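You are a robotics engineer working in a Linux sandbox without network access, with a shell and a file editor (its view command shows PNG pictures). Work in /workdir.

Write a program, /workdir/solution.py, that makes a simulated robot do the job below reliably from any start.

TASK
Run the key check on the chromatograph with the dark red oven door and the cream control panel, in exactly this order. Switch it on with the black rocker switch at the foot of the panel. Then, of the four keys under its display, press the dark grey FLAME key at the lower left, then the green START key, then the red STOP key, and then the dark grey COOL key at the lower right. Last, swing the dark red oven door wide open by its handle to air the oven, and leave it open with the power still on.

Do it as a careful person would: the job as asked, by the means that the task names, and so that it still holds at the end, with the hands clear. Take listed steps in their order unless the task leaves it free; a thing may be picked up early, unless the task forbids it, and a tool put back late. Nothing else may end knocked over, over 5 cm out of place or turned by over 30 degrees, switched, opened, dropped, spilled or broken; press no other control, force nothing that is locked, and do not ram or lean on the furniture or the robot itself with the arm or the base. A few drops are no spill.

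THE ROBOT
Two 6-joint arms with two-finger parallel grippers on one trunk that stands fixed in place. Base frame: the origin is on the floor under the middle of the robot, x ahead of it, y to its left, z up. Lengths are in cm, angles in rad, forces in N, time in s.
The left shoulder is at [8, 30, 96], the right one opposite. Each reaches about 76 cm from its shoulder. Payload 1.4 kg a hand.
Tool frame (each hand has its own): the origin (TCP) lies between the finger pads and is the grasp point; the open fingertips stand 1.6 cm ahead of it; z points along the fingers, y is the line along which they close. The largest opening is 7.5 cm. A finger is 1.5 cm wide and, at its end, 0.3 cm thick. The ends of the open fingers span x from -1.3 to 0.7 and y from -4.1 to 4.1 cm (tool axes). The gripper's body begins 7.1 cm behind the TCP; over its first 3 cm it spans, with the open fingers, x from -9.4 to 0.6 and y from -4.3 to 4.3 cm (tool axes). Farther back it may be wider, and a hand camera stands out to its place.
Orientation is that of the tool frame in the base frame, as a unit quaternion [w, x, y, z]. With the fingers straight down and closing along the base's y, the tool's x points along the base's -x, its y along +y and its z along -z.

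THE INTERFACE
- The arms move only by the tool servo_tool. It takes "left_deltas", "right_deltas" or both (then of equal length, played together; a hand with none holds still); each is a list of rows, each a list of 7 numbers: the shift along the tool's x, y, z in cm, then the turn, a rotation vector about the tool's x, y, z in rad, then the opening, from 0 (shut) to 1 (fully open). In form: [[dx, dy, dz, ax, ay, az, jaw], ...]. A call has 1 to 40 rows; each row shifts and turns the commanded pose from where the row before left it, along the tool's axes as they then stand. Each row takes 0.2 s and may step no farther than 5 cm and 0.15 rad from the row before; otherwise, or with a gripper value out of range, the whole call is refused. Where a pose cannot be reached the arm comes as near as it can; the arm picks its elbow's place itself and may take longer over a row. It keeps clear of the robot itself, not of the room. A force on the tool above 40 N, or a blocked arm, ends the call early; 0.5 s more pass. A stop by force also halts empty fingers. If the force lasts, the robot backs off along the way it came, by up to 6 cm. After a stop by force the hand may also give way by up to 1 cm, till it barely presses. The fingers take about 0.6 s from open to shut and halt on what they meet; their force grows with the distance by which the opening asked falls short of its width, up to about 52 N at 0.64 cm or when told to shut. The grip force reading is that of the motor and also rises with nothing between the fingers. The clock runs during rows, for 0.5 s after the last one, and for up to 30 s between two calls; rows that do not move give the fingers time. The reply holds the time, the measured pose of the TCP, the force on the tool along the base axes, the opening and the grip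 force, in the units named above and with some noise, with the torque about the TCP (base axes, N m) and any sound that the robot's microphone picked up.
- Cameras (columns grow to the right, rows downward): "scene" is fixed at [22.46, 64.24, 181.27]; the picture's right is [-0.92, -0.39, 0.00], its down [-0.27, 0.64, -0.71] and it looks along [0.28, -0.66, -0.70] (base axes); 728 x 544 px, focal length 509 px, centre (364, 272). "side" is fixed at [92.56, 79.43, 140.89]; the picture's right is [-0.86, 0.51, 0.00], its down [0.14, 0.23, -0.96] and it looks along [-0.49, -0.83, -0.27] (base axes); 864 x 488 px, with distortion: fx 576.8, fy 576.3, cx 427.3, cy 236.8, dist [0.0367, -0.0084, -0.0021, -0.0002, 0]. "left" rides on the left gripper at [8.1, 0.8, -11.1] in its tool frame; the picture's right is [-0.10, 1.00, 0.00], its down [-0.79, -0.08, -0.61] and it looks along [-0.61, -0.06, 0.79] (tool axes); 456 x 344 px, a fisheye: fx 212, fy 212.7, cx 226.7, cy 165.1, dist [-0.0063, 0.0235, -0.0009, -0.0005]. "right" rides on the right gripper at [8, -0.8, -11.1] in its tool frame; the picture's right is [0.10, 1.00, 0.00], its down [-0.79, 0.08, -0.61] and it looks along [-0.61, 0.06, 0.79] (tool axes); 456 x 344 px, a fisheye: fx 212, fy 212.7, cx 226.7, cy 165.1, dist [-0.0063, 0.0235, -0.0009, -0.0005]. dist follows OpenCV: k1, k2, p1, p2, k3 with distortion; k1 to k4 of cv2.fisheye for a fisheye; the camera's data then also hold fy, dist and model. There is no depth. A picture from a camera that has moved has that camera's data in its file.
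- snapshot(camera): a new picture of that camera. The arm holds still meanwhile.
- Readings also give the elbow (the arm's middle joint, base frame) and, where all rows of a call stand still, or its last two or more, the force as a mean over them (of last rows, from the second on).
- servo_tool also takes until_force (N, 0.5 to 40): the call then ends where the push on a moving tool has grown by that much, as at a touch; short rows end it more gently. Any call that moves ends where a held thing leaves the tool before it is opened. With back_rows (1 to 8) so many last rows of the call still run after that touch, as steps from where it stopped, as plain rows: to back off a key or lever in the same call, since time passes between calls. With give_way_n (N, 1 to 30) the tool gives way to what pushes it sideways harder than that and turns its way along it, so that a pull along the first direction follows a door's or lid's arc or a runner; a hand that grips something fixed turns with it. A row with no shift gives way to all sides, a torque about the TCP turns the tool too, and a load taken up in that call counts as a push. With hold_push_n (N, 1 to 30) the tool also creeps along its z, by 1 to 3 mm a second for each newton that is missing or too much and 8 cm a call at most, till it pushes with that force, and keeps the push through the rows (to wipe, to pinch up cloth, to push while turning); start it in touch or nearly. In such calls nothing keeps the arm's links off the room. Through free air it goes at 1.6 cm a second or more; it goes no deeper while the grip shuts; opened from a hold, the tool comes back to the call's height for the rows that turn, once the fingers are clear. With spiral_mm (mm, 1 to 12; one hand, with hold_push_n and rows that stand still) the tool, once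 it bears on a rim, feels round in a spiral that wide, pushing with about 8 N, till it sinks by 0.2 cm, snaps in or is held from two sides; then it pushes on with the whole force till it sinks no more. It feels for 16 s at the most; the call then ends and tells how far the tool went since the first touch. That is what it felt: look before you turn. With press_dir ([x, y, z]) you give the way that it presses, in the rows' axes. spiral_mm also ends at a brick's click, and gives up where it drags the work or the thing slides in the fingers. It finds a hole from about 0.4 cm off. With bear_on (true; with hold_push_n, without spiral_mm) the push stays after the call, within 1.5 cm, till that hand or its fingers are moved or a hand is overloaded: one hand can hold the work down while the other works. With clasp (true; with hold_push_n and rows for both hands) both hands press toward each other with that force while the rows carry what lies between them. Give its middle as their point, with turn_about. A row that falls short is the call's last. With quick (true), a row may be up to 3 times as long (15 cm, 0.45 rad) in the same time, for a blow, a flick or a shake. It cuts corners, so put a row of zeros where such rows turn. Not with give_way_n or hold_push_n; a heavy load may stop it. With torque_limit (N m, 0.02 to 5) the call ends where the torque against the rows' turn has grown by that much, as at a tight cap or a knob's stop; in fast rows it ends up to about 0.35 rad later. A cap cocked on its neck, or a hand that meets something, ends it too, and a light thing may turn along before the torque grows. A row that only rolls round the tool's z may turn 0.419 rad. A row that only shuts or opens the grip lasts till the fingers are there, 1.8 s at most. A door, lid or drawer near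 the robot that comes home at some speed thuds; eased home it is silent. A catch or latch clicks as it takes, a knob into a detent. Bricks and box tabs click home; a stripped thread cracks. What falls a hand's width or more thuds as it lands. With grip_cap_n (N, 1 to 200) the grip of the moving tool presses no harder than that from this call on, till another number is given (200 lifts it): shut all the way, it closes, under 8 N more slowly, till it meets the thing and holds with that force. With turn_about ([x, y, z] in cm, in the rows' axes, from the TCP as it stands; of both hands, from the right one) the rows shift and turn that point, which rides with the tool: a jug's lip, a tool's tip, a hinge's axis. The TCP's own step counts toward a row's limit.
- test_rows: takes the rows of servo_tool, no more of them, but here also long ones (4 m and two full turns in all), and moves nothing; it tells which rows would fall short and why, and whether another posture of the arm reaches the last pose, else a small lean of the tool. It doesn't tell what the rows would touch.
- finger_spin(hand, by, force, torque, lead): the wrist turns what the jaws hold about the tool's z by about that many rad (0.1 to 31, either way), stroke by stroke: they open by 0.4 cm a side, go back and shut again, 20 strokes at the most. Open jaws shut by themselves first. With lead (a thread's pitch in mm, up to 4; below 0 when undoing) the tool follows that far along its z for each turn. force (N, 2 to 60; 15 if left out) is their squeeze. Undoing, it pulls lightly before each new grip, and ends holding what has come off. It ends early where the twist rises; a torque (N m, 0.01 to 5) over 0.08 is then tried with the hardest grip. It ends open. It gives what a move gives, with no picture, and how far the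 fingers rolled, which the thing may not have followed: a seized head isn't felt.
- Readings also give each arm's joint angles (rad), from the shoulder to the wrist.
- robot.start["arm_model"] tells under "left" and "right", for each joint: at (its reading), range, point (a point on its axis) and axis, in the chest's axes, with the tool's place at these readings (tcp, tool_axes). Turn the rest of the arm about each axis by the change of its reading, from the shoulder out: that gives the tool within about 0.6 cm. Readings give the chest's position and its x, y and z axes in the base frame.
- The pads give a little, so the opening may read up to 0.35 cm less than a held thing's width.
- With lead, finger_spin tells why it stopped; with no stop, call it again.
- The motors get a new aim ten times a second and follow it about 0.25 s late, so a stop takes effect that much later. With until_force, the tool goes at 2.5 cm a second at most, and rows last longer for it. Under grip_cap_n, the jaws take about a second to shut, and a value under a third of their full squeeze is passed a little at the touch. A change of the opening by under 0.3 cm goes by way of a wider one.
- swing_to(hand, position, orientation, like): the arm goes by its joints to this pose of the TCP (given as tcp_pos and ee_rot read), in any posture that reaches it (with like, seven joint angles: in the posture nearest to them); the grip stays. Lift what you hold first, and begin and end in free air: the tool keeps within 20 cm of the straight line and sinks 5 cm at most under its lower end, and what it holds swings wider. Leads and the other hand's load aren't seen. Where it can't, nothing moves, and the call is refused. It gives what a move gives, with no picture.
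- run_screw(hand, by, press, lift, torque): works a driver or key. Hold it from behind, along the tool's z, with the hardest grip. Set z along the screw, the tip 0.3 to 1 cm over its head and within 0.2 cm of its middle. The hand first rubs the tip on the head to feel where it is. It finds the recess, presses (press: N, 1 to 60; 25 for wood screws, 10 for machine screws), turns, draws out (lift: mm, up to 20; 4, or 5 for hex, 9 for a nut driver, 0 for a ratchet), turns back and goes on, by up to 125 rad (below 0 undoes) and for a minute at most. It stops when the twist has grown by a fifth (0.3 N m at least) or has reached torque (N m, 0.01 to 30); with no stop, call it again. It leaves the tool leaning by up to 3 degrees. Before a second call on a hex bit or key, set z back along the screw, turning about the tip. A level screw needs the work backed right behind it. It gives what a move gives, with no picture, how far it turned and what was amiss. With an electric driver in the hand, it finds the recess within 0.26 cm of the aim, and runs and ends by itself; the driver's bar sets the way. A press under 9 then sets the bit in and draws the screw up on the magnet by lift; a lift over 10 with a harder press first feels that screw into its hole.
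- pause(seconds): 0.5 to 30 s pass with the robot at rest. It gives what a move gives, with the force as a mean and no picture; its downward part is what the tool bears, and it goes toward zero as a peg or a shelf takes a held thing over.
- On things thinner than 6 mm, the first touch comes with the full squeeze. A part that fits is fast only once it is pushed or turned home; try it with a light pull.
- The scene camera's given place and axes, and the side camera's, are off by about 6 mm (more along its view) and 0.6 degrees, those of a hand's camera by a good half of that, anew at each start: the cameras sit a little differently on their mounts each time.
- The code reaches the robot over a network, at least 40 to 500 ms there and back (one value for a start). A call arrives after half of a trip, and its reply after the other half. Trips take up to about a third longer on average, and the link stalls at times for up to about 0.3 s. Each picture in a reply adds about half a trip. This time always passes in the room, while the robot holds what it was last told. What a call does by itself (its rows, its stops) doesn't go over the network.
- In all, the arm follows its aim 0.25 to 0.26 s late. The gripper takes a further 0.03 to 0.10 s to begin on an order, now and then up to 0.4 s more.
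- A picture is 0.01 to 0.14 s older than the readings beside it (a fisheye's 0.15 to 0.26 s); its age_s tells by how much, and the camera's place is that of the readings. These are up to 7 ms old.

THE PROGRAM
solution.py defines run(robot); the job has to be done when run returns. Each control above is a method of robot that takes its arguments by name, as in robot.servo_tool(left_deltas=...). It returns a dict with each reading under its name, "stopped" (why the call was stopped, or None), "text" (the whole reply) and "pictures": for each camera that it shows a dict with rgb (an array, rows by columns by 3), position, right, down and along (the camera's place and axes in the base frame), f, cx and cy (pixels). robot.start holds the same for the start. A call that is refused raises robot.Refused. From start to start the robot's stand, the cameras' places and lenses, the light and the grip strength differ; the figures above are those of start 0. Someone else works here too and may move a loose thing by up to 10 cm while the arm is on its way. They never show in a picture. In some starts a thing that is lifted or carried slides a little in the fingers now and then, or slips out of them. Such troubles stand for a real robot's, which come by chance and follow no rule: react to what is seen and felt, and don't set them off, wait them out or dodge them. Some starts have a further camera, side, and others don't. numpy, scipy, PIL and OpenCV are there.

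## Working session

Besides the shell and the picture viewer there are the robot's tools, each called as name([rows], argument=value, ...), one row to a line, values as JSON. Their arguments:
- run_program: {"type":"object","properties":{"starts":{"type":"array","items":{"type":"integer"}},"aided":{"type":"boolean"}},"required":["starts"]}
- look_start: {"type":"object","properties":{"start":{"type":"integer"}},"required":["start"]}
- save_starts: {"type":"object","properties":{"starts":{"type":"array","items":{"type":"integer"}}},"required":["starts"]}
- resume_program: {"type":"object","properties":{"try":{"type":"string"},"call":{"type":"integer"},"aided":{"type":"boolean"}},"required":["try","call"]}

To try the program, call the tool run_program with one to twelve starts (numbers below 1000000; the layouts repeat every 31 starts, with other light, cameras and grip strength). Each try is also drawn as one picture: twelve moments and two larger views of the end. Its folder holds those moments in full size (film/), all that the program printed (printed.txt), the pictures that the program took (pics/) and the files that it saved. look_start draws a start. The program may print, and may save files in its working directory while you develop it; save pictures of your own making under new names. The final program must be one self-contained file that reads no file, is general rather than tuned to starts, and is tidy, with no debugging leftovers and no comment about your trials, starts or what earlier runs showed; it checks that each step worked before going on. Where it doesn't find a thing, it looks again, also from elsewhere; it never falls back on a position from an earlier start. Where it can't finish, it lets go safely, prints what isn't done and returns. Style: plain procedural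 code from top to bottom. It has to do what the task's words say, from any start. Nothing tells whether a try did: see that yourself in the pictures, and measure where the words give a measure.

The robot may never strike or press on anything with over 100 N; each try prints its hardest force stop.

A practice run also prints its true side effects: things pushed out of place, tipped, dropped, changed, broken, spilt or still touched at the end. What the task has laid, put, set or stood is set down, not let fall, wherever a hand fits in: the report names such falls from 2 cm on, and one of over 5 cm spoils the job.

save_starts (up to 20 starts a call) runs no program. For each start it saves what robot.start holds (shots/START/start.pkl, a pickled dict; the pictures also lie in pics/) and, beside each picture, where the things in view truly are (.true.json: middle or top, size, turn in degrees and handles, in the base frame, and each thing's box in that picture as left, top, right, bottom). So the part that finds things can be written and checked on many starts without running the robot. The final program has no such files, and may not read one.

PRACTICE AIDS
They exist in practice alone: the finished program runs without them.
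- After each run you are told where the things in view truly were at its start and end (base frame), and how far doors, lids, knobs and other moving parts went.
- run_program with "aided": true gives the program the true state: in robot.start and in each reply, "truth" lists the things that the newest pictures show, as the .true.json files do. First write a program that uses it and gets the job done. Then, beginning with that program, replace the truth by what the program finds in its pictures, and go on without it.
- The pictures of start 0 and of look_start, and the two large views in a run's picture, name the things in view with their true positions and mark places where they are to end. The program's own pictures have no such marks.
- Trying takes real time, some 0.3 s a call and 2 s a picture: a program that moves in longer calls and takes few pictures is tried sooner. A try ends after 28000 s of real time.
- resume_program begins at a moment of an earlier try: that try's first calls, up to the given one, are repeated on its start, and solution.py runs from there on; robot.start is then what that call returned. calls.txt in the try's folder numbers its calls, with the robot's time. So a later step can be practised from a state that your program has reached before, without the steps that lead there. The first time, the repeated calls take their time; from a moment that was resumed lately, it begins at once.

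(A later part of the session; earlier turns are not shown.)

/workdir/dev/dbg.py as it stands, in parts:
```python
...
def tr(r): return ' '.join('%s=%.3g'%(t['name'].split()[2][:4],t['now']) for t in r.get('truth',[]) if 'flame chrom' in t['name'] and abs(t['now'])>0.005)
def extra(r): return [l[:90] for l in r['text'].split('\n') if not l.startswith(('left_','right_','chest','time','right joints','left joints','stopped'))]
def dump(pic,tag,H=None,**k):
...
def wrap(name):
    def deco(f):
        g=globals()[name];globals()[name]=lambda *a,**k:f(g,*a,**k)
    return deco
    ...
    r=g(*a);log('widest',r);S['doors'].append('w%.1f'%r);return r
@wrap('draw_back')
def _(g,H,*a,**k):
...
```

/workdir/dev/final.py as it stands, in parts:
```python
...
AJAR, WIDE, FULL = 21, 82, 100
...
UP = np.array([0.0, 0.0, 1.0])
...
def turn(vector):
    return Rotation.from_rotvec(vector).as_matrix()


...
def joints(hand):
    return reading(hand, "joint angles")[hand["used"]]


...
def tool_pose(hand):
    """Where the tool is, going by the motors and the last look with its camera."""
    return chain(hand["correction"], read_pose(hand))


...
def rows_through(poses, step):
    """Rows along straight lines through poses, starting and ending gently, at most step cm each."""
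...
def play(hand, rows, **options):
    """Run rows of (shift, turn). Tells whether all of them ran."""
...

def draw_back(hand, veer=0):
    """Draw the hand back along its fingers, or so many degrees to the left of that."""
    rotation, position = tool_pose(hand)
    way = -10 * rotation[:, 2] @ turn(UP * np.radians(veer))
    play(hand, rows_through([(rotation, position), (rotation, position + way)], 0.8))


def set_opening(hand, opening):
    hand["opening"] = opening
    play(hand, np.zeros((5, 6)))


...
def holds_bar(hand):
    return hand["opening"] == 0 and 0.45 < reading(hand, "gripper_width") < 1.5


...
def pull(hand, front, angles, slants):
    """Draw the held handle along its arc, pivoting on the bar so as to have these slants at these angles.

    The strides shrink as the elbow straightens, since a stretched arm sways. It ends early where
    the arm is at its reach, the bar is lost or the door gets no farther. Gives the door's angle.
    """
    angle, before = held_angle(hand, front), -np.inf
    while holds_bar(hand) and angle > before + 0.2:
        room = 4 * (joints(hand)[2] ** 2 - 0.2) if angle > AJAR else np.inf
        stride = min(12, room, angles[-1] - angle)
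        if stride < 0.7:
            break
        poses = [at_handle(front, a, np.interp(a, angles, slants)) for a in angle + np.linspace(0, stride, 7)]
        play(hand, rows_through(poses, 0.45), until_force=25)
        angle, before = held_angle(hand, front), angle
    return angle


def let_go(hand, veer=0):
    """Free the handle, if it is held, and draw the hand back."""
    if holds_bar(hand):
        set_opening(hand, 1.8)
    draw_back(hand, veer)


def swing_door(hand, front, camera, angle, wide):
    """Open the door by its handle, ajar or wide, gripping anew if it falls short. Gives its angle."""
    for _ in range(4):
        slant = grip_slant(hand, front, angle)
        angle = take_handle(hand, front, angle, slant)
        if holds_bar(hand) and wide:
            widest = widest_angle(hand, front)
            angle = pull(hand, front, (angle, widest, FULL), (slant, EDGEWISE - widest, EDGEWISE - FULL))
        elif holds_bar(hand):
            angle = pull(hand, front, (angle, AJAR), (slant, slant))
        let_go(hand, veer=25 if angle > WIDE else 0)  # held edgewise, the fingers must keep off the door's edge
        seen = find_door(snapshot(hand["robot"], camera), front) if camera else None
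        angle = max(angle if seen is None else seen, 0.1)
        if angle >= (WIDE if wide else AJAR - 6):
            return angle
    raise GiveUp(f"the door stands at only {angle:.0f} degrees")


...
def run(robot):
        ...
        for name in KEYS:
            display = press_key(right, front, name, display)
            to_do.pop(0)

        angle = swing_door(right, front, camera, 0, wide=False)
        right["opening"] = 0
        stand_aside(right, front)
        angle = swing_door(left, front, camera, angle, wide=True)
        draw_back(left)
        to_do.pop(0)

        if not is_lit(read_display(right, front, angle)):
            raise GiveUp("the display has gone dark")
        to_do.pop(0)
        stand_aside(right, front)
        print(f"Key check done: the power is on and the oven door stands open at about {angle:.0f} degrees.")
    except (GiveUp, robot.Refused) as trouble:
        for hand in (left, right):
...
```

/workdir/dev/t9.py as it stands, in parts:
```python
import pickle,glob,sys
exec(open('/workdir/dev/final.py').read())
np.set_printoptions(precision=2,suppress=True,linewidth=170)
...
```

run_program(starts=[3,6,7,10,2,14,8,30], aided=true)

```text
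start 3: the program ran to its end; ended at 271 s after 127 calls; force stops 1, the hardest at 40 N; side effects: none; picture: runs/021_start3/film.png
truly, at the start (base frame, cm): flame chromatograph power switch middle [59.7, -21.6, 94.2], turned to -0.0 degrees (shut 0.0, open 20.0); flame chromatograph flame key middle [61.4, -20.2, 118.7], slid to -0.0 (shut 0.0, open 0.2); flame chromatograph start key middle [61.4, -20.2, 121.7], slid to -0.0 (shut 0.0, open 0.2); flame chromatograph stop key middle [58.2, -23.3, 121.7], slid to -0.0 (shut 0.0, open 0.2); flame chromatograph cool key middle [58.2, -23.3, 118.7], slid to -0.0 (shut 0.0, open 0.2); flame chromatograph oven door middle [80.6, -3.8, 110.6], turned to 0.0 degrees (shut 0.0, open 105.0); autosampler vial middle [59.9, -41.4, 89.7], turned -135.0 degrees; autosampler vial middle [59.7, -44.5, 89.7], turned -135.0 degrees; vial rack middle [62.9, -43.1, 88.5], turned -138.0 degrees; autosampler vial middle [64.5, -43.2, 89.7], turned -135.0 degrees; autosampler vial middle [62.7, -47.8, 89.7], turned -135.0 degrees; autosampler vial middle [64.3, -46.3, 89.7], turned -135.0 degrees; bench paper middle [64.8, -47.6, 87.5], its own corners [[62.6, -36.1, 87.5], [53.7, -44.2, 87.6], [67.1, -59.0, 87.5], [76.0, -51.0, 87.5]], 100% lying open; autosampler vial middle [67.6, -43.4, 89.7], turned -135.0 degrees; spares upper drawer middle [72.8, -31.9, 73.4], slid to 0.0 (shut 0.0, open 36.0)
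truly, at the end (base frame, cm): flame chromatograph power switch middle [59.7, -21.6, 94.4], turned to 20.0 degrees (shut 0.0, open 20.0); flame chromatograph flame key middle [61.4, -20.2, 118.7], slid to -0.0 (shut 0.0, open 0.2); flame chromatograph start key middle [61.4, -20.2, 121.7], slid to -0.0 (shut 0.0, open 0.2); flame chromatograph stop key middle [58.2, -23.3, 121.7], slid to -0.0 (shut 0.0, open 0.2); flame chromatograph cool key middle [58.2, -23.3, 118.7], slid to -0.0 (shut 0.0, open 0.2); flame chromatograph oven door middle [80.5, 27.3, 110.6], turned to 98.6 degrees (shut 0.0, open 105.0); autosampler vial middle [63.2, -38.5, 89.7], turned -135.0 degrees; autosampler vial middle [59.9, -41.4, 89.7], turned -135.0 degrees; autosampler vial middle [59.7, -44.5, 89.7], turned -135.0 degrees; vial rack middle [62.9, -43.1, 88.5], turned -138.0 degrees; autosampler vial middle [64.5, -43.2, 89.7], turned -135.0 degrees; autosampler vial middle [67.6, -43.4, 89.7], turned -135.0 degrees; autosampler vial middle [64.3, -46.3, 89.7], turned -135.0 degrees; autosampler vial middle [62.7, -47.8, 89.7], turned -135.0 degrees; bench paper middle [64.8, -47.6, 87.5], its own corners [[62.6, -36.1, 87.5], [53.7, -44.2, 87.6], [67.1, -59.0, 87.5], [76.0, -51.0, 87.5]], 100% lying open
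truly, parts that move: flame chromatograph power switch turns from 0 (shut) to 20 (open) degrees: -0 at the start, -0 to 20 on the way, 20 at the end; flame chromatograph flame key slides from 0 (shut) to 2 (open) mm: -0 at the start, -0 to 2 on the way, -0 at the end; flame chromatograph start key slides from 0 (shut) to 2 (open) mm: -0 at the start, -0 to 2 on the way, -0 at the end; flame chromatograph stop key slides from 0 (shut) to 2 (open) mm: -0 at the start, -0 to 2 on the way, -0 at the end; flame chromatograph cool key slides from 0 (shut) to 2 (open) mm: -0 at the start, -0 to 2 on the way, -0 at the end; flame chromatograph oven door turns from 0 (shut) to 105 (open) degrees: 0 at the start, 0 to 98.6 on the way, 98.6 at the end; spares upper drawer slides from 0 (shut) to 360 (open) mm: 0 at the start, 0 to 0 on the way, 0 at the end; spares lower drawer slides from 0 (shut) to 360 (open) mm: 0 at the start, 0 to 0 on the way, 0 at the end
Key check done: the power is on and the oven door stands open at about 99 degrees.
{'looks': 31, 'fail': 0, 'share': 0.77, 'clicks': [1, 1, 1, 1, 1], 'ups': [4, 3, 3, 3, 3, 3, 3], 'doors': [21, 'w99.0', None], 'stops': 1, 'disp': ['0.00', '0.51', '0.54', '0.94', '0.48', '0.49']}

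start 6: the program ran to its end; ended at 296 s after 134 calls; force stops 0; side effects: none; picture: runs/021_start6/film.png
truly, at the start (base frame, cm): flame chromatograph power switch middle [59.7, -21.6, 94.2], turned to -0.0 degrees (shut 0.0, open 20.0); flame chromatograph flame key middle [61.4, -20.2, 118.7], slid to -0.0 (shut 0.0, open 0.2); flame chromatograph start key middle [61.4, -20.2, 121.7], slid to -0.0 (shut 0.0, open 0.2); flame chromatograph stop key middle [58.2, -23.3, 121.7], slid to -0.0 (shut 0.0, open 0.2); flame chromatograph cool key middle [58.2, -23.3, 118.7], slid to -0.0 (shut 0.0, open 0.2); flame chromatograph oven door middle [80.6, -3.8, 110.6], turned to 0.0 degrees (shut 0.0, open 105.0); autosampler vial middle [59.9, -41.4, 89.7], turned -135.0 degrees; autosampler vial middle [59.7, -44.5, 89.7], turned -135.0 degrees; vial rack middle [62.9, -43.1, 88.5], turned -138.0 degrees; autosampler vial middle [64.5, -43.2, 89.7], turned -135.0 degrees; autosampler vial middle [62.7, -47.8, 89.7], turned -135.0 degrees; autosampler vial middle [64.3, -46.3, 89.7], turned -135.0 degrees; bench paper middle [64.8, -47.6, 87.5], its own corners [[62.6, -36.1, 87.5], [53.7, -44.2, 87.6], [67.1, -59.0, 87.5], [76.0, -51.0, 87.5]], 100% lying open; autosampler vial middle [67.6, -43.4, 89.7], turned -135.0 degrees; spares upper drawer middle [72.8, -31.9, 73.4], slid to 0.0 (shut 0.0, open 36.0)
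truly, at the end (base frame, cm): flame chromatograph power switch middle [59.7, -21.6, 94.4], turned to 20.0 degrees (shut 0.0, open 20.0); flame chromatograph flame key middle [61.4, -20.2, 118.7], slid to -0.0 (shut 0.0, open 0.2); flame chromatograph start key middle [61.4, -20.2, 121.7], slid to -0.0 (shut 0.0, open 0.2); flame chromatograph stop key middle [58.2, -23.3, 121.7], slid to -0.0 (shut 0.0, open 0.2); flame chromatograph cool key middle [58.2, -23.3, 118.7], slid to -0.0 (shut 0.0, open 0.2); flame chromatograph oven door middle [81.1, 27.7, 110.6], turned to 100.6 degrees (shut 0.0, open 105.0); autosampler vial middle [63.2, -38.5, 89.7], turned -135.0 degrees; autosampler vial middle [59.9, -41.4, 89.7], turned -135.0 degrees; autosampler vial middle [59.7, -44.5, 89.7], turned -135.0 degrees; vial rack middle [62.9, -43.1, 88.5], turned -138.0 degrees; autosampler vial middle [64.5, -43.2, 89.7], turned -135.0 degrees; autosampler vial middle [67.6, -43.4, 89.7], turned -135.0 degrees; autosampler vial middle [64.3, -46.3, 89.7], turned -135.0 degrees; autosampler vial middle [62.7, -47.8, 89.7], turned -135.0 degrees; bench paper middle [64.8, -47.6, 87.5], its own corners [[62.6, -36.1, 87.5], [53.7, -44.2, 87.6], [67.1, -59.0, 87.5], [76.0, -51.0, 87.5]], 100% lying open
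truly, parts that move: flame chromatograph power switch turns from 0 (shut) to 20 (open) degrees: -0 at the start, -0 to 20 on the way, 20 at the end; flame chromatograph flame key slides from 0 (shut) to 2 (open) mm: -0 at the start, -0 to 2 on the way, -0 at the end; flame chromatograph start key slides from 0 (shut) to 2 (open) mm: -0 at the start, -0 to 2 on the way, -0 at the end; flame chromatograph stop key slides from 0 (shut) to 2 (open) mm: -0 at the start, -0 to 2 on the way, -0 at the end; flame chromatograph cool key slides from 0 (shut) to 2 (open) mm: -0 at the start, -0 to 2 on the way, -0 at the end; flame chromatograph oven door turns from 0 (shut) to 105 (open) degrees: 0 at the start, 0 to 100.6 on the way, 100.6 at the end; spares upper drawer slides from 0 (shut) to 360 (open) mm: 0 at the start, 0 to 0 on the way, 0 at the end; spares lower drawer slides from 0 (shut) to 360 (open) mm: 0 at the start, 0 to 0 on the way, 0 at the end
Key check done: the power is on and the oven door stands open at about 99 degrees.
{'looks': 33, 'fail': 0, 'share': 0.76, 'clicks': [1, 1, 1, 1, 1], 'ups': [4, 4, 3, 4, 3, 3, 3], 'doors': [19, 'w97.0', 99], 'stops': 0, 'disp': ['0.00', '0.37', '0.36', '0.88', '0.37', '0.32']}

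start 7: the program ran to its end; ended at 220 s after 122 calls; force stops 1, the hardest at 40 N; side effects: none; picture: runs/021_start7/film.png
truly, at the start (base frame, cm): flame chromatograph power switch middle [59.7, -14.6, 94.2], turned to -0.0 degrees (shut 0.0, open 20.0); flame chromatograph flame key middle [61.4, -13.1, 118.7], slid to -0.0 (shut 0.0, open 0.2); flame chromatograph start key middle [61.4, -13.1, 121.7], slid to -0.0 (shut 0.0, open 0.2); flame chromatograph stop key middle [58.2, -16.2, 121.7], slid to -0.0 (shut 0.0, open 0.2); flame chromatograph cool key middle [58.2, -16.2, 118.7], slid to -0.0 (shut 0.0, open 0.2); flame chromatograph oven door middle [80.6, 3.3, 110.6], turned to 0.0 degrees (shut 0.0, open 105.0); autosampler vial middle [59.9, -34.3, 89.7], turned -135.0 degrees; vial rack middle [62.9, -36.1, 88.5], turned -138.0 degrees; autosampler vial middle [64.3, -39.2, 89.7], turned -135.0 degrees; bench paper middle [64.8, -40.5, 87.5], its own corners [[62.6, -29.1, 87.5], [53.7, -37.1, 87.6], [67.1, -52.0, 87.5], [76.0, -43.9, 87.5]], 100% lying open; mouse mat middle [35.1, -72.6, 87.6], turned -135.0 degrees
truly, at the end (base frame, cm): flame chromatograph power switch middle [59.7, -14.6, 94.4], turned to 20.0 degrees (shut 0.0, open 20.0); flame chromatograph flame key middle [61.4, -13.1, 118.7], slid to -0.0 (shut 0.0, open 0.2); flame chromatograph start key middle [61.4, -13.1, 121.7], slid to -0.0 (shut 0.0, open 0.2); flame chromatograph stop key middle [58.2, -16.2, 121.7], slid to -0.0 (shut 0.0, open 0.2); flame chromatograph cool key middle [58.2, -16.2, 118.7], slid to -0.0 (shut 0.0, open 0.2); flame chromatograph oven door middle [79.6, 33.5, 110.6], turned to 95.0 degrees (shut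 0.0, open 105.0); autosampler vial middle [59.9, -34.3, 89.7], turned -135.0 degrees; autosampler vial middle [63.2, -31.4, 89.7], turned -135.0 degrees; autosampler vial middle [59.7, -37.5, 89.7], turned -135.0 degrees; vial rack middle [62.9, -36.1, 88.5], turned -138.0 degrees; autosampler vial middle [64.5, -36.1, 89.7], turned -135.0 degrees; autosampler vial middle [64.3, -39.2, 89.7], turned -135.0 degrees; autosampler vial middle [67.6, -36.3, 89.7], turned -135.0 degrees; autosampler vial middle [62.7, -40.7, 89.7], turned -135.0 degrees; bench paper middle [64.8, -40.5, 87.5], its own corners [[62.6, -29.1, 87.5], [53.7, -37.1, 87.6], [67.1, -52.0, 87.5], [76.0, -43.9, 87.5]], 100% lying open
truly, parts that move: flame chromatograph power switch turns from 0 (shut) to 20 (open) degrees: -0 at the start, -0 to 20 on the way, 20 at the end; flame chromatograph flame key slides from 0 (shut) to 2 (open) mm: -0 at the start, -0 to 2 on the way, -0 at the end; flame chromatograph start key slides from 0 (shut) to 2 (open) mm: -0 at the start, -0 to 2 on the way, -0 at the end; flame chromatograph stop key slides from 0 (shut) to 2 (open) mm: -0 at the start, -0 to 2 on the way, -0 at the end; flame chromatograph cool key slides from 0 (shut) to 2 (open) mm: -0 at the start, -0 to 2 on the way, -0 at the end; flame chromatograph oven door turns from 0 (shut) to 105 (open) degrees: 0 at the start, 0 to 95 on the way, 95 at the end; spares upper drawer slides from 0 (shut) to 360 (open) mm: 0 at the start, 0 to 0 on the way, 0 at the end; spares lower drawer slides from 0 (shut) to 360 (open) mm: 0 at the start, 0 to 0 on the way, 0 at the end
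Key check done: the power is on and the oven door stands open at about 94 degrees.
{'looks': 29, 'fail': 0, 'share': 0.89, 'clicks': [1, 1, 1, 1, 1], 'ups': [3, 3, 3, 3, 3, 2, 3], 'doors': [19, 'w96.5', 94], 'stops': 2, 'disp': ['0.00', '0.53', '0.56', '0.98', '0.53', '0.52']}

start 10: the program ran to its end; ended at 227 s after 125 calls; force stops 1, the hardest at 40 N; side effects: none; picture: runs/021_start10/film.png
truly, at the start (base frame, cm): flame chromatograph power switch middle [59.7, -14.6, 94.2], turned to -0.0 degrees (shut 0.0, open 20.0); flame chromatograph flame key middle [61.4, -13.1, 118.7], slid to -0.0 (shut 0.0, open 0.2); flame chromatograph start key middle [61.4, -13.1, 121.7], slid to -0.0 (shut 0.0, open 0.2); flame chromatograph stop key middle [58.2, -16.2, 121.7], slid to -0.0 (shut 0.0, open 0.2); flame chromatograph cool key middle [58.2, -16.2, 118.7], slid to -0.0 (shut 0.0, open 0.2); flame chromatograph oven door middle [80.6, 3.3, 110.6], turned to 0.0 degrees (shut 0.0, open 105.0); autosampler vial middle [59.7, -37.5, 89.7], turned -135.0 degrees; vial rack middle [62.9, -36.1, 88.5], turned -138.0 degrees; autosampler vial middle [62.7, -40.7, 89.7], turned -135.0 degrees; bench paper middle [64.8, -40.5, 87.5], its own corners [[62.6, -29.1, 87.5], [53.7, -37.1, 87.6], [67.1, -52.0, 87.5], [76.0, -43.9, 87.5]], 100% lying open; mouse mat middle [35.1, -72.6, 87.6], turned -135.0 degrees; spares upper drawer middle [72.8, -24.8, 73.4], slid to 0.0 (shut 0.0, open 36.0)
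truly, at the end (base frame, cm): flame chromatograph power switch middle [59.7, -14.6, 94.4], turned to 20.0 degrees (shut 0.0, open 20.0); flame chromatograph flame key middle [61.4, -13.1, 118.7], slid to -0.0 (shut 0.0, open 0.2); flame chromatograph start key middle [61.4, -13.1, 121.7], slid to -0.0 (shut 0.0, open 0.2); flame chromatograph stop key middle [58.2, -16.2, 121.7], slid to -0.0 (shut 0.0, open 0.2); flame chromatograph cool key middle [58.2, -16.2, 118.7], slid to -0.0 (shut 0.0, open 0.2); flame chromatograph oven door middle [79.6, 33.5, 110.6], turned to 95.1 degrees (shut 0.0, open 105.0); autosampler vial middle [63.2, -31.4, 89.7], turned -135.0 degrees; autosampler vial middle [59.9, -34.3, 89.7], turned -135.0 degrees; autosampler vial middle [59.7, -37.5, 89.7], turned -135.0 degrees; vial rack middle [62.9, -36.1, 88.5], turned -138.0 degrees; autosampler vial middle [64.5, -36.1, 89.7], turned -135.0 degrees; autosampler vial middle [67.6, -36.3, 89.7], turned -135.0 degrees; autosampler vial middle [64.3, -39.2, 89.7], turned -135.0 degrees; autosampler vial middle [62.7, -40.7, 89.7], turned -135.0 degrees; bench paper middle [64.8, -40.5, 87.5], its own corners [[62.6, -29.1, 87.5], [53.7, -37.1, 87.6], [67.1, -52.0, 87.5], [76.0, -43.9, 87.5]], 100% lying open
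truly, parts that move: flame chromatograph power switch turns from 0 (shut) to 20 (open) degrees: -0 at the start, -0 to 20 on the way, 20 at the end; flame chromatograph flame key slides from 0 (shut) to 2 (open) mm: -0 at the start, -0 to 2 on the way, -0 at the end; flame chromatograph start key slides from 0 (shut) to 2 (open) mm: -0 at the start, -0 to 2 on the way, -0 at the end; flame chromatograph stop key slides from 0 (shut) to 2 (open) mm: -0 at the start, -0 to 2 on the way, -0 at the end; flame chromatograph cool key slides from 0 (shut) to 2 (open) mm: -0 at the start, -0 to 2 on the way, -0 at the end; flame chromatograph oven door turns from 0 (shut) to 105 (open) degrees: 0 at the start, 0 to 95.3 on the way, 95.1 at the end; spares upper drawer slides from 0 (shut) to 360 (open) mm: 0 at the start, 0 to 0 on the way, 0 at the end; spares lower drawer slides from 0 (shut) to 360 (open) mm: 0 at the start, 0 to 0 on the way, 0 at the end
Key check done: the power is on and the oven door stands open at about 94 degrees.
{'looks': 30, 'fail': 0, 'share': 0.84, 'clicks': [1, 1, 1, 1, 1], 'ups': [3, 3, 3, 3, 3, 3, 3], 'doors': [18, 'w95.0', 94], 'stops': 2, 'disp': ['0.00', '0.57', '0.57', '0.99', '0.57', '0.54']}

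start 2: the program ran to its end; ended at 268 s after 140 calls; force stops 0; side effects: none; picture: runs/021_start2/film.png
truly, at the start (base frame, cm): flame chromatograph power switch middle [63.2, -18.1, 94.2], turned to -0.0 degrees (shut 0.0, open 20.0); flame chromatograph flame key middle [64.9, -16.7, 118.7], slid to -0.0 (shut 0.0, open 0.2); flame chromatograph start key middle [64.9, -16.7, 121.7], slid to -0.0 (shut 0.0, open 0.2); flame chromatograph stop key middle [61.8, -19.8, 121.7], slid to -0.0 (shut 0.0, open 0.2); flame chromatograph cool key middle [61.8, -19.8, 118.7], slid to -0.0 (shut 0.0, open 0.2); flame chromatograph oven door middle [84.1, -0.3, 110.6], turned to 0.0 degrees (shut 0.0, open 105.0); autosampler vial middle [63.4, -37.9, 89.7], turned -135.0 degrees; autosampler vial middle [63.3, -41.0, 89.7], turned -135.0 degrees; vial rack middle [66.5, -39.6, 88.5], turned -138.0 degrees; autosampler vial middle [66.2, -44.3, 89.7], turned -135.0 degrees; autosampler vial middle [67.9, -42.8, 89.7], turned -135.0 degrees; bench paper middle [68.4, -44.1, 87.5], its own corners [[66.1, -32.6, 87.5], [57.2, -40.6, 87.6], [70.6, -55.5, 87.5], [79.5, -47.5, 87.5]], 100% lying open; spares upper drawer middle [76.3, -28.4, 73.4], slid to 0.0 (shut 0.0, open 36.0)
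truly, at the end (base frame, cm): flame chromatograph power switch middle [63.2, -18.1, 94.4], turned to 20.0 degrees (shut 0.0, open 20.0); flame chromatograph flame key middle [64.9, -16.7, 118.7], slid to -0.0 (shut 0.0, open 0.2); flame chromatograph start key middle [64.9, -16.7, 121.7], slid to -0.0 (shut 0.0, open 0.2); flame chromatograph stop key middle [61.8, -19.8, 121.7], slid to -0.0 (shut 0.0, open 0.2); flame chromatograph cool key middle [61.8, -19.8, 118.7], slid to -0.0 (shut 0.0, open 0.2); flame chromatograph oven door middle [82.5, 29.3, 110.6], turned to 92.6 degrees (shut 0.0, open 105.0); autosampler vial middle [63.4, -37.9, 89.7], turned -135.0 degrees; autosampler vial middle [66.7, -34.9, 89.7], turned -135.0 degrees; autosampler vial middle [63.3, -41.0, 89.7], turned -135.0 degrees; vial rack middle [66.5, -39.6, 88.5], turned -138.0 degrees; autosampler vial middle [68.0, -39.7, 89.7], turned -135.0 degrees; autosampler vial middle [67.9, -42.8, 89.7], turned -135.0 degrees; autosampler vial middle [66.2, -44.3, 89.7], turned -135.0 degrees; autosampler vial middle [71.1, -39.8, 89.7], turned -135.0 degrees; bench paper middle [68.4, -44.1, 87.5], its own corners [[66.1, -32.6, 87.5], [57.2, -40.6, 87.6], [70.6, -55.5, 87.5], [79.5, -47.5, 87.5]], 100% lying open
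truly, parts that move: flame chromatograph power switch turns from 0 (shut) to 20 (open) degrees: -0 at the start, -0 to 20 on the way, 20 at the end; flame chromatograph flame key slides from 0 (shut) to 2 (open) mm: -0 at the start, -0 to 2 on the way, -0 at the end; flame chromatograph start key slides from 0 (shut) to 2 (open) mm: -0 at the start, -0 to 2 on the way, -0 at the end; flame chromatograph stop key slides from 0 (shut) to 2 (open) mm: -0 at the start, -0 to 2 on the way, -0 at the end; flame chromatograph cool key slides from 0 (shut) to 2 (open) mm: -0 at the start, -0 to 2 on the way, -0 at the end; flame chromatograph oven door turns from 0 (shut) to 105 (open) degrees: 0 at the start, 0 to 92.6 on the way, 92.6 at the end; spares upper drawer slides from 0 (shut) to 360 (open) mm: 0 at the start, 0 to 0 on the way, 0 at the end; spares lower drawer slides from 0 (shut) to 360 (open) mm: 0 at the start, 0 to 0 on the way, 0 at the end
Key check done: the power is on and the oven door stands open at about 91 degrees.
{'looks': 35, 'fail': 0, 'share': 0.84, 'clicks': [1, 1, 1, 1, 1], 'ups': [5, 3, 3, 5, 4, 2, 4], 'doors': [19, 'w90.5', 91], 'stops': 0, 'disp': ['0.00', '0.55', '0.59', '0.97', '0.51', '0.48']}

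start 14: the program ran to its end; ended at 245 s after 122 calls; force stops 1, the hardest at 40 N; side effects: none; picture: runs/021_start14/film.png
truly, at the start (base frame, cm): flame chromatograph power switch middle [63.2, -18.1, 94.2], turned to -0.0 degrees (shut 0.0, open 20.0); flame chromatograph flame key middle [64.9, -16.7, 118.7], slid to -0.0 (shut 0.0, open 0.2); flame chromatograph start key middle [64.9, -16.7, 121.7], slid to -0.0 (shut 0.0, open 0.2); flame chromatograph stop key middle [61.8, -19.8, 121.7], slid to -0.0 (shut 0.0, open 0.2); flame chromatograph cool key middle [61.8, -19.8, 118.7], slid to -0.0 (shut 0.0, open 0.2); flame chromatograph oven door middle [84.1, -0.3, 110.6], turned to 0.0 degrees (shut 0.0, open 105.0); autosampler vial middle [63.3, -41.0, 89.7], turned -135.0 degrees; vial rack middle [66.5, -39.6, 88.5], turned -138.0 degrees; autosampler vial middle [68.0, -39.7, 89.7], turned -135.0 degrees; autosampler vial middle [66.2, -44.3, 89.7], turned -135.0 degrees; autosampler vial middle [67.9, -42.8, 89.7], turned -135.0 degrees; bench paper middle [68.4, -44.1, 87.5], its own corners [[66.1, -32.6, 87.5], [57.2, -40.6, 87.6], [70.6, -55.5, 87.5], [79.5, -47.5, 87.5]], 100% lying open; autosampler vial middle [71.1, -39.8, 89.7], turned -135.0 degrees; spares upper drawer middle [76.3, -28.4, 73.4], slid to 0.0 (shut 0.0, open 36.0)
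truly, at the end (base frame, cm): flame chromatograph power switch middle [63.2, -18.1, 94.4], turned to 20.0 degrees (shut 0.0, open 20.0); flame chromatograph flame key middle [64.9, -16.7, 118.7], slid to -0.0 (shut 0.0, open 0.2); flame chromatograph start key middle [64.9, -16.7, 121.7], slid to -0.0 (shut 0.0, open 0.2); flame chromatograph stop key middle [61.8, -19.8, 121.7], slid to -0.0 (shut 0.0, open 0.2); flame chromatograph cool key middle [61.8, -19.8, 118.7], slid to -0.0 (shut 0.0, open 0.2); flame chromatograph oven door middle [82.7, 29.6, 110.6], turned to 93.6 degrees (shut 0.0, open 105.0); autosampler vial middle [66.7, -34.9, 89.7], turned -135.0 degrees; autosampler vial middle [63.4, -37.9, 89.7], turned -135.0 degrees; autosampler vial middle [63.3, -41.0, 89.7], turned -135.0 degrees; vial rack middle [66.5, -39.6, 88.5], turned -138.0 degrees; autosampler vial middle [68.0, -39.7, 89.7], turned -135.0 degrees; autosampler vial middle [71.1, -39.8, 89.7], turned -135.0 degrees; autosampler vial middle [67.9, -42.8, 89.7], turned -135.0 degrees; autosampler vial middle [66.2, -44.3, 89.7], turned -135.0 degrees; bench paper middle [68.4, -44.1, 87.5], its own corners [[66.1, -32.6, 87.5], [57.2, -40.6, 87.6], [70.6, -55.5, 87.5], [79.5, -47.5, 87.5]], 100% lying open
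truly, parts that move: flame chromatograph power switch turns from 0 (shut) to 20 (open) degrees: -0 at the start, -0 to 20 on the way, 20 at the end; flame chromatograph flame key slides from 0 (shut) to 2 (open) mm: -0 at the start, -0 to 2 on the way, -0 at the end; flame chromatograph start key slides from 0 (shut) to 2 (open) mm: -0 at the start, -0 to 2 on the way, -0 at the end; flame chromatograph stop key slides from 0 (shut) to 2 (open) mm: -0 at the start, -0 to 2 on the way, -0 at the end; flame chromatograph cool key slides from 0 (shut) to 2 (open) mm: -0 at the start, -0 to 2 on the way, -0 at the end; flame chromatograph oven door turns from 0 (shut) to 105 (open) degrees: 0 at the start, 0 to 93.6 on the way, 93.6 at the end; spares upper drawer slides from 0 (shut) to 360 (open) mm: 0 at the start, 0 to 0 on the way, 0 at the end; spares lower drawer slides from 0 (shut) to 360 (open) mm: 0 at the start, 0 to 0 on the way, 0 at the end
Key check done: the power is on and the oven door stands open at about 93 degrees.
{'looks': 29, 'fail': 0, 'share': 0.76, 'clicks': [1, 1, 1, 1, 1], 'ups': [3, 3, 3, 3, 3, 2, 3], 'doors': [20, 'w94.5', 93], 'stops': 1, 'disp': ['0.00', '0.52', '0.57', '0.95', '0.45', '0.47']}

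start 8: the program ran to its end; ended at 272 s after 140 calls; force stops 0; side effects: none; picture: runs/021_start8/film.png
truly, at the start (base frame, cm): flame chromatograph power switch middle [66.8, -21.6, 94.2], turned to -0.0 degrees (shut 0.0, open 20.0); flame chromatograph flame key middle [68.4, -20.2, 118.7], slid to -0.0 (shut 0.0, open 0.2); flame chromatograph start key middle [68.4, -20.2, 121.7], slid to -0.0 (shut 0.0, open 0.2); flame chromatograph stop key middle [65.3, -23.3, 121.7], slid to -0.0 (shut 0.0, open 0.2); flame chromatograph cool key middle [65.3, -23.3, 118.7], slid to -0.0 (shut 0.0, open 0.2); flame chromatograph oven door middle [87.6, -3.8, 110.6], turned to 0.0 degrees (shut 0.0, open 105.0); autosampler vial middle [67.0, -41.4, 89.7], turned -135.0 degrees; autosampler vial middle [66.8, -44.5, 89.7], turned -135.0 degrees; vial rack middle [70.0, -43.1, 88.5], turned -138.0 degrees; autosampler vial middle [71.6, -43.2, 89.7], turned -135.0 degrees; autosampler vial middle [71.4, -46.3, 89.7], turned -135.0 degrees; bench paper middle [71.9, -47.6, 87.5], its own corners [[69.7, -36.1, 87.5], [60.8, -44.2, 87.6], [74.1, -59.0, 87.5], [83.1, -51.0, 87.5]], 100% lying open; spares upper drawer middle [79.8, -31.9, 73.4], slid to 0.0 (shut 0.0, open 36.0)
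truly, at the end (base frame, cm): flame chromatograph power switch middle [66.8, -21.6, 94.4], turned to 20.0 degrees (shut 0.0, open 20.0); flame chromatograph flame key middle [68.4, -20.2, 118.7], slid to -0.0 (shut 0.0, open 0.2); flame chromatograph start key middle [68.4, -20.2, 121.7], slid to -0.0 (shut 0.0, open 0.2); flame chromatograph stop key middle [65.3, -23.3, 121.7], slid to -0.0 (shut 0.0, open 0.2); flame chromatograph cool key middle [65.3, -23.3, 118.7], slid to -0.0 (shut 0.0, open 0.2); flame chromatograph oven door middle [85.6, 25.3, 110.6], turned to 90.7 degrees (shut 0.0, open 105.0); autosampler vial middle [67.0, -41.4, 89.7], turned -135.0 degrees; autosampler vial middle [70.2, -38.5, 89.7], turned -135.0 degrees; autosampler vial middle [66.8, -44.5, 89.7], turned -135.0 degrees; vial rack middle [70.0, -43.1, 88.5], turned -138.0 degrees; autosampler vial middle [71.6, -43.2, 89.7], turned -135.0 degrees; autosampler vial middle [71.4, -46.3, 89.7], turned -135.0 degrees; autosampler vial middle [74.7, -43.4, 89.7], turned -135.0 degrees; autosampler vial middle [69.8, -47.8, 89.7], turned -135.0 degrees; bench paper middle [71.9, -47.6, 87.5], its own corners [[69.7, -36.1, 87.5], [60.8, -44.2, 87.6], [74.1, -59.0, 87.5], [83.1, -51.0, 87.5]], 100% lying open
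truly, parts that move: flame chromatograph power switch turns from 0 (shut) to 20 (open) degrees: -0 at the start, -0 to 20 on the way, 20 at the end; flame chromatograph flame key slides from 0 (shut) to 2 (open) mm: -0 at the start, -0 to 2 on the way, -0 at the end; flame chromatograph start key slides from 0 (shut) to 2 (open) mm: -0 at the start, -0 to 2 on the way, -0 at the end; flame chromatograph stop key slides from 0 (shut) to 2 (open) mm: -0 at the start, -0 to 2 on the way, -0 at the end; flame chromatograph cool key slides from 0 (shut) to 2 (open) mm: -0 at the start, -0 to 2 on the way, -0 at the end; flame chromatograph oven door turns from 0 (shut) to 105 (open) degrees: 0 at the start, 0 to 90.7 on the way, 90.7 at the end; spares upper drawer slides from 0 (shut) to 360 (open) mm: 0 at the start, 0 to 0 on the way, 0 at the end; spares lower drawer slides from 0 (shut) to 360 (open) mm: 0 at the start, 0 to 0 on the way, 0 at the end
Key check done: the power is on and the oven door stands open at about 90 degrees.
{'looks': 34, 'fail': 0, 'share': 0.88, 'clicks': [1, 1, 1, 1, 1], 'ups': [5, 5, 2, 5, 4, 2, 2], 'doors': [19, 'w90.5', 90], 'stops': 0, 'disp': ['0.00', '0.40', '0.41', '0.88', '0.45', '0.39']}

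start 30: the program ran to its end; ended at 249 s after 132 calls; force stops 0; side effects: none; picture: runs/021_start30/film.png
truly, at the start (base frame, cm): flame chromatograph power switch middle [66.8, -21.6, 94.2], turned to -0.0 degrees (shut 0.0, open 20.0); flame chromatograph flame key middle [68.4, -20.2, 118.7], slid to -0.0 (shut 0.0, open 0.2); flame chromatograph start key middle [68.4, -20.2, 121.7], slid to -0.0 (shut 0.0, open 0.2); flame chromatograph stop key middle [65.3, -23.3, 121.7], slid to -0.0 (shut 0.0, open 0.2); flame chromatograph cool key middle [65.3, -23.3, 118.7], slid to -0.0 (shut 0.0, open 0.2); flame chromatograph oven door middle [87.6, -3.8, 110.6], turned to 0.0 degrees (shut 0.0, open 105.0); autosampler vial middle [67.0, -41.4, 89.7], turned -135.0 degrees; autosampler vial middle [66.8, -44.5, 89.7], turned -135.0 degrees; vial rack middle [70.0, -43.1, 88.5], turned -138.0 degrees; autosampler vial middle [71.6, -43.2, 89.7], turned -135.0 degrees; autosampler vial middle [69.8, -47.8, 89.7], turned -135.0 degrees; autosampler vial middle [71.4, -46.3, 89.7], turned -135.0 degrees; bench paper middle [71.9, -47.6, 87.5], its own corners [[69.7, -36.1, 87.5], [60.8, -44.2, 87.6], [74.1, -59.0, 87.5], [83.1, -51.0, 87.5]], 100% lying open; autosampler vial middle [74.7, -43.4, 89.7], turned -135.0 degrees; spares upper drawer middle [79.8, -31.9, 73.4], slid to 0.0 (shut 0.0, open 36.0)
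truly, at the end (base frame, cm): flame chromatograph power switch middle [66.8, -21.6, 94.4], turned to 20.0 degrees (shut 0.0, open 20.0); flame chromatograph flame key middle [68.4, -20.2, 118.7], slid to -0.0 (shut 0.0, open 0.2); flame chromatograph start key middle [68.4, -20.2, 121.7], slid to -0.0 (shut 0.0, open 0.2); flame chromatograph stop key middle [65.3, -23.3, 121.7], slid to -0.0 (shut 0.0, open 0.2); flame chromatograph cool key middle [65.3, -23.3, 118.7], slid to -0.0 (shut 0.0, open 0.2); flame chromatograph oven door middle [85.2, 24.9, 110.6], turned to 89.2 degrees (shut 0.0, open 105.0); autosampler vial middle [70.2, -38.5, 89.7], turned -135.0 degrees; autosampler vial middle [67.0, -41.4, 89.7], turned -135.0 degrees; autosampler vial middle [66.8, -44.5, 89.7], turned -135.0 degrees; vial rack middle [70.0, -43.1, 88.5], turned -138.0 degrees; autosampler vial middle [71.6, -43.2, 89.7], turned -135.0 degrees; autosampler vial middle [74.7, -43.4, 89.7], turned -135.0 degrees; autosampler vial middle [71.4, -46.3, 89.7], turned -135.0 degrees; autosampler vial middle [69.8, -47.8, 89.7], turned -135.0 degrees; bench paper middle [71.9, -47.6, 87.5], its own corners [[69.7, -36.1, 87.5], [60.8, -44.2, 87.6], [74.1, -59.0, 87.5], [83.1, -51.0, 87.5]], 100% lying open
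truly, parts that move: flame chromatograph power switch turns from 0 (shut) to 20 (open) degrees: -0 at the start, -0 to 20 on the way, 20 at the end; flame chromatograph flame key slides from 0 (shut) to 2 (open) mm: -0 at the start, -0 to 2 on the way, -0 at the end; flame chromatograph start key slides from 0 (shut) to 2 (open) mm: -0 at the start, -0 to 2 on the way, -0 at the end; flame chromatograph stop key slides from 0 (shut) to 2 (open) mm: -0 at the start, -0 to 2 on the way, -0 at the end; flame chromatograph cool key slides from 0 (shut) to 2 (open) mm: -0 at the start, -0 to 2 on the way, -0 at the end; flame chromatograph oven door turns from 0 (shut) to 105 (open) degrees: 0 at the start, 0 to 89.2 on the way, 89.2 at the end; spares upper drawer slides from 0 (shut) to 360 (open) mm: 0 at the start, 0 to 0 on the way, 0 at the end; spares lower drawer slides from 0 (shut) to 360 (open) mm: 0 at the start, 0 to 0 on the way, 0 at the end
Key check done: the power is on and the oven door stands open at about 88 degrees.
{'looks': 32, 'fail': 0, 'share': 0.89, 'clicks': [1, 1, 1, 1, 1], 'ups': [5, 4, 4, 2, 4, 2, 2], 'doors': [20, 'w89.0', 88], 'stops': 0, 'disp': ['0.00', '0.48', '0.52', '0.96', '0.50', '0.50']}
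```

```bash
cd /workdir; for s in 3 7 10 14 30; do echo == $s; grep -B5 -A3 "stopped in" runs/021_start$s/log.txt | cut -c1-230 | sed 's/powe=20//; s/approached as far as the arm can//; s/stops so far.*//' ; grep "out of reach" runs/021_start$s/log.txt | cut -c1-200; done;  sed -n '/widest/,$p' runs/021_start30/log.txt | cut -c1-200
```

```text
== 3
241 l play [-45.14 -18.31  37.29] ang 81.8 F [6. 1. 2.] w 0.88 el 1.69   oven=81.4
246 l play [-52.37 -18.4   37.11] ang 92.6 F [ 8. -0.  2.] w 0.88 el 1.18   oven=92.3
249 l play [-55.46 -18.46  36.62] ang 97.3 F [10. -0.  3.] w 0.88 el 0.83   oven=97
251 l play [-56.78 -17.53  36.23] ang 99.3 F [16.  0.  4.] w 0.88 el 0.56   oven=98.5
253 l play [-56.92 -18.12  36.39]  F [4. 0. 0.] w 1.78 el 0.54   oven=98.2
256 l play STOP [-59.26 -23.45  41.77]  F [10. -1.  1.] w 1.78 el 0.43 stopped in row 10 (left hand): the force on the tool passed   oven=98.6 
256 l back [-59.26 -23.45  41.77]  F [10. -1.  1.] w 1.78 el 0.43 stopped in row 10 (left hand): the force on the tool passed   oven=98.6 
door seen None
261 l back [-58.3  -26.36  51.67]  F [-5. -1.  0.] w 1.78 el 0.83   oven=98.6 
266 r display [1.12 5.41 8.1 ] v32 fit 0.89 950 a=80.6 F [ 4. -2.  1.] w 0.00 el 1.67   oven=98.6 
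== 7
195 l play [-44.33 -16.33  37.28] ang 80.5 F [5. 3. 1.] w 0.88 el 1.63   oven=80.7
199 l play [-51.06 -16.24  37.27] ang 90.6 F [12.  4.  0.] w 0.88 el 1.10   oven=90.8
202 l play [-53.59 -16.26  36.82] ang 94.4 F [13.  3.  3.] w 0.88 el 0.77   oven=94.3
204 l play [-54.36 -14.4   36.43] ang 95.6 F [13.  4.  1.] w 0.88 el 0.55   oven=94.9
206 l play [-54.96 -17.65  36.86]  F [9. 2. 0.] w 1.78 el 0.54   oven=94.5
207 l play STOP [-55.67 -20.15  38.42]  F [ 1. -0. -0.] w 1.78 el 0.49 stopped in row 5 (left hand): the force on the tool passed i  oven=94.9 
207 l back [-55.67 -20.15  38.42]  F [ 1. -0. -0.] w 1.78 el 0.49 stopped in row 5 (left hand): the force on the tool passed i  oven=94.9 
door seen 94
211 l back [-54.25 -18.95  47.84]  F [12.  3. -5.] w 1.78 el 0.66   oven=95 
216 r display [-0.08  6.07  8.35] v30 fit 0.91 982 a=78.2 F [ 5. -3.  1.] w 0.00 el 1.40   oven=95 
142 r play STOP [-12.66 -18.35  14.84]  F [ 0.  0. -0.] w 1.78 el 1.03  powe=20 oven=19.9 right hand out of reach, approached as far as the arm can: row 1 (row 1: the arm can't tak
== 10
203 l play [-44.11 -18.02  37.69] ang 80.2 F [ 6. -0.  2.] w 0.87 el 1.58   oven=80.9
207 l play [-50.42 -18.09  37.76] ang 89.5 F [ 6. -0.  2.] w 0.87 el 1.09   oven=90.5
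209 l play [-53.04 -18.15  37.51] ang 93.4 F [16.  0.  3.] w 0.87 el 0.76   oven=94.4
211 l play [-53.85 -18.14  37.35] ang 94.6 F [16.  0.  4.] w 0.87 el 0.56   oven=95.3
212 l play STOP [-53.91 -18.22  37.5 ]  F [-5. -1. -1.] w 1.79 el 0.55   oven=94.7 left hand out of reach, : row 1 (row 1: the arm can't take
215 l play STOP [-55.15 -22.9   40.45]  F [11.  2. -0.] w 1.79 el 0.41 stopped in row 8 (left hand): the force on the tool passed i  oven=95.1 left hand out of reach, : row 7 (row 7: the arm 
215 l back [-55.15 -22.9   40.45]  F [11.  2. -0.] w 1.79 el 0.41 stopped in row 8 (left hand): the force on the tool passed i  oven=95.1 left hand out of reach, : row 7 (row 7: the arm can't
door seen 94
219 l back [-53.99 -23.1   50.23]  F [ 6.  1. -3.] w 1.79 el 0.66   oven=95.1 
223 r display [0.7  5.68 7.63] v31 fit 0.89 947 a=90.7 F [ 4. -2.  0.] w 0.00 el 1.46   oven=95.1 
212 l play STOP [-53.91 -18.22  37.5 ]  F [-5. -1. -1.] w 1.79 el 0.55  powe=20 oven=94.7 left hand out of reach, approached as far as the arm can: row 1 (row 1: the arm can't take
215 l play STOP [-55.15 -22.9   40.45]  F [11.  2. -0.] w 1.79 el 0.41 stopped in row 8 (left hand): the force on the tool passed i powe=20 oven=95.1 left hand out of reach, approached as far as the a
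215 l back [-55.15 -22.9   40.45]  F [11.  2. -0.] w 1.79 el 0.41 stopped in row 8 (left hand): the force on the tool passed i powe=20 oven=95.1 left hand out of reach, approached as far as the arm ca
== 14
218 l play [-44.69 -18.49  37.37] ang 81.1 F [ 8. -0.  3.] w 0.87 el 1.48   oven=81
222 l play [-50.08 -18.64  37.46] ang 89.1 F [9. 0. 3.] w 0.87 el 1.04   oven=89.1
224 l play [-52.5  -18.74  37.19] ang 92.7 F [10. -2.  3.] w 0.87 el 0.74   oven=92.5
226 l play [-53.38 -18.04  36.97] ang 94.0 F [17. -0.  4.] w 0.87 el 0.55   oven=93.3
228 l play [-53.62 -18.18  37.07]  F [ 7. -1.  2.] w 1.77 el 0.52   oven=93.1
231 l play STOP [-56.16 -22.71  44.99]  F [-4. -3. -1.] w 1.77 el 0.44 stopped in row 14 (left hand): the force on the tool passed   oven=93.6 
231 l back [-56.16 -22.71  44.99]  F [-4. -3. -1.] w 1.77 el 0.44 stopped in row 14 (left hand): the force on the tool passed   oven=93.6 
door seen 93
236 l back [-54.76 -21.24  54.54]  F [-8. -1.  1.] w 1.77 el 0.79   oven=93.6 
240 r display [1.93 5.47 7.83] v30 fit 0.91 930 a=75.8 F [ 4. -2.  1.] w 0.00 el 1.51   oven=93.6 
== 30
widest 89.0
202 l play [-15.7  -18.3   19.52] ang 28.4 F [-2. -0. -6.] w 0.88 el 1.67  powe=20 oven=28
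206 l play [-19.61 -18.46  24.92] ang 38.3 F [ 1. -1. -0.] w 0.88 el 1.84  powe=20 oven=37.9
211 l play [-25.42 -18.45  30.3 ] ang 50.1 F [ 2. -1. -1.] w 0.88 el 1.89  powe=20 oven=49.8
216 l play [-32.13 -18.3   34.42] ang 61.8 F [6. 1. 3.] w 0.88 el 1.76  powe=20 oven=61.6
221 l play [-39.77 -18.    36.99] ang 73.7 F [7. 2. 4.] w 0.88 el 1.46  powe=20 oven=73.8
225 l play [-44.98 -17.75  37.72] ang 81.4 F [9. 0. 5.] w 0.88 el 1.13  powe=20 oven=81.6
227 l play [-47.91 -17.58  37.83] ang 85.7 F [9. 1. 4.] w 0.88 el 0.84  powe=20 oven=86
229 l play [-49.18 -17.47  37.76] ang 87.6 F [5. 2. 2.] w 0.88 el 0.67  powe=20 oven=87.6
231 l play [-49.88 -17.41  37.67] ang 88.6 F [-5.  4. -3.] w 0.88 el 0.51  powe=20 oven=88.3
233 l play [-50.43 -18.25  37.94]  F [4. 1. 2.] w 1.78 el 0.53  powe=20 oven=88.8
237 l back [-52.87 -20.57  47.72]  F [-5. -1. -2.] w 1.78 el 0.81  powe=20 oven=89.2
door seen 88
241 l back [-50.5  -21.09  57.34]  F [-7. -2. -1.] w 1.78 el 1.23  powe=20 oven=89.2
246 r display [0.82 5.7  7.99] v33 fit 0.91 954 a=88.0 F [ 5. -2.  2.] w 0.00 el 1.35  powe=20 oven=89.2
lit 0.41 like 0.50
```

```bash
cd /workdir; python3 - <<'E'
s=open('dev/final.py').read()
def rep(a,b):
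    global s
    assert s.count(a)==1,(a,s.count(a))
    s=s.replace(a,b)
a=s.index("def draw_back(");b=s.index("def set_opening")
s=s[:a]+s[b:]
a=s.index("def let_go(");b=s.index("def swing_door")
s=s[:a]+'''def let_go(hand, edgewise=False):
    """Free the handle, if it is held, and draw the hand back.

    From an edgewise hold it first veers off the door's edge and then inward, to bend the elbow.
    """
    if holds_bar(hand):
        set_opening(hand, 1.8)
    rotation, position = tool_pose(hand)
    poses = [(rotation, position)]
    for length, veer in [(3.5, 18), (14, -15)] if edgewise else [(10, 0)]:
        poses.append((rotation, poses[-1][1] - length * rotation[:, 2] @ turn(UP * np.radians(veer))))
    play(hand, rows_through(poses, 1.0))


'''+s[b:]
rep("let_go(hand, veer=25 if angle > WIDE else 0)  # held edgewise, the fingers must keep off the door's edge","let_go(hand, edgewise=angle > WIDE)")
rep("        draw_back(left)\n","")
rep("room = 4 * (joints(hand)[2] ** 2 - 0.2)","room = 4.5 * (joints(hand)[2] ** 2 - 0.34)")
open('dev/final.py','w').write(s)
d=open('dev/dbg.py').read()
d=d.replace("@wrap('draw_back')","@wrap('let_go')").replace("l[:90] for l","l[:220] for l")
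open('dev/dbg.py','w').write(d)
E
cat dev/final.py dev/dbg.py > solution.py
```

```text
(no output)
```

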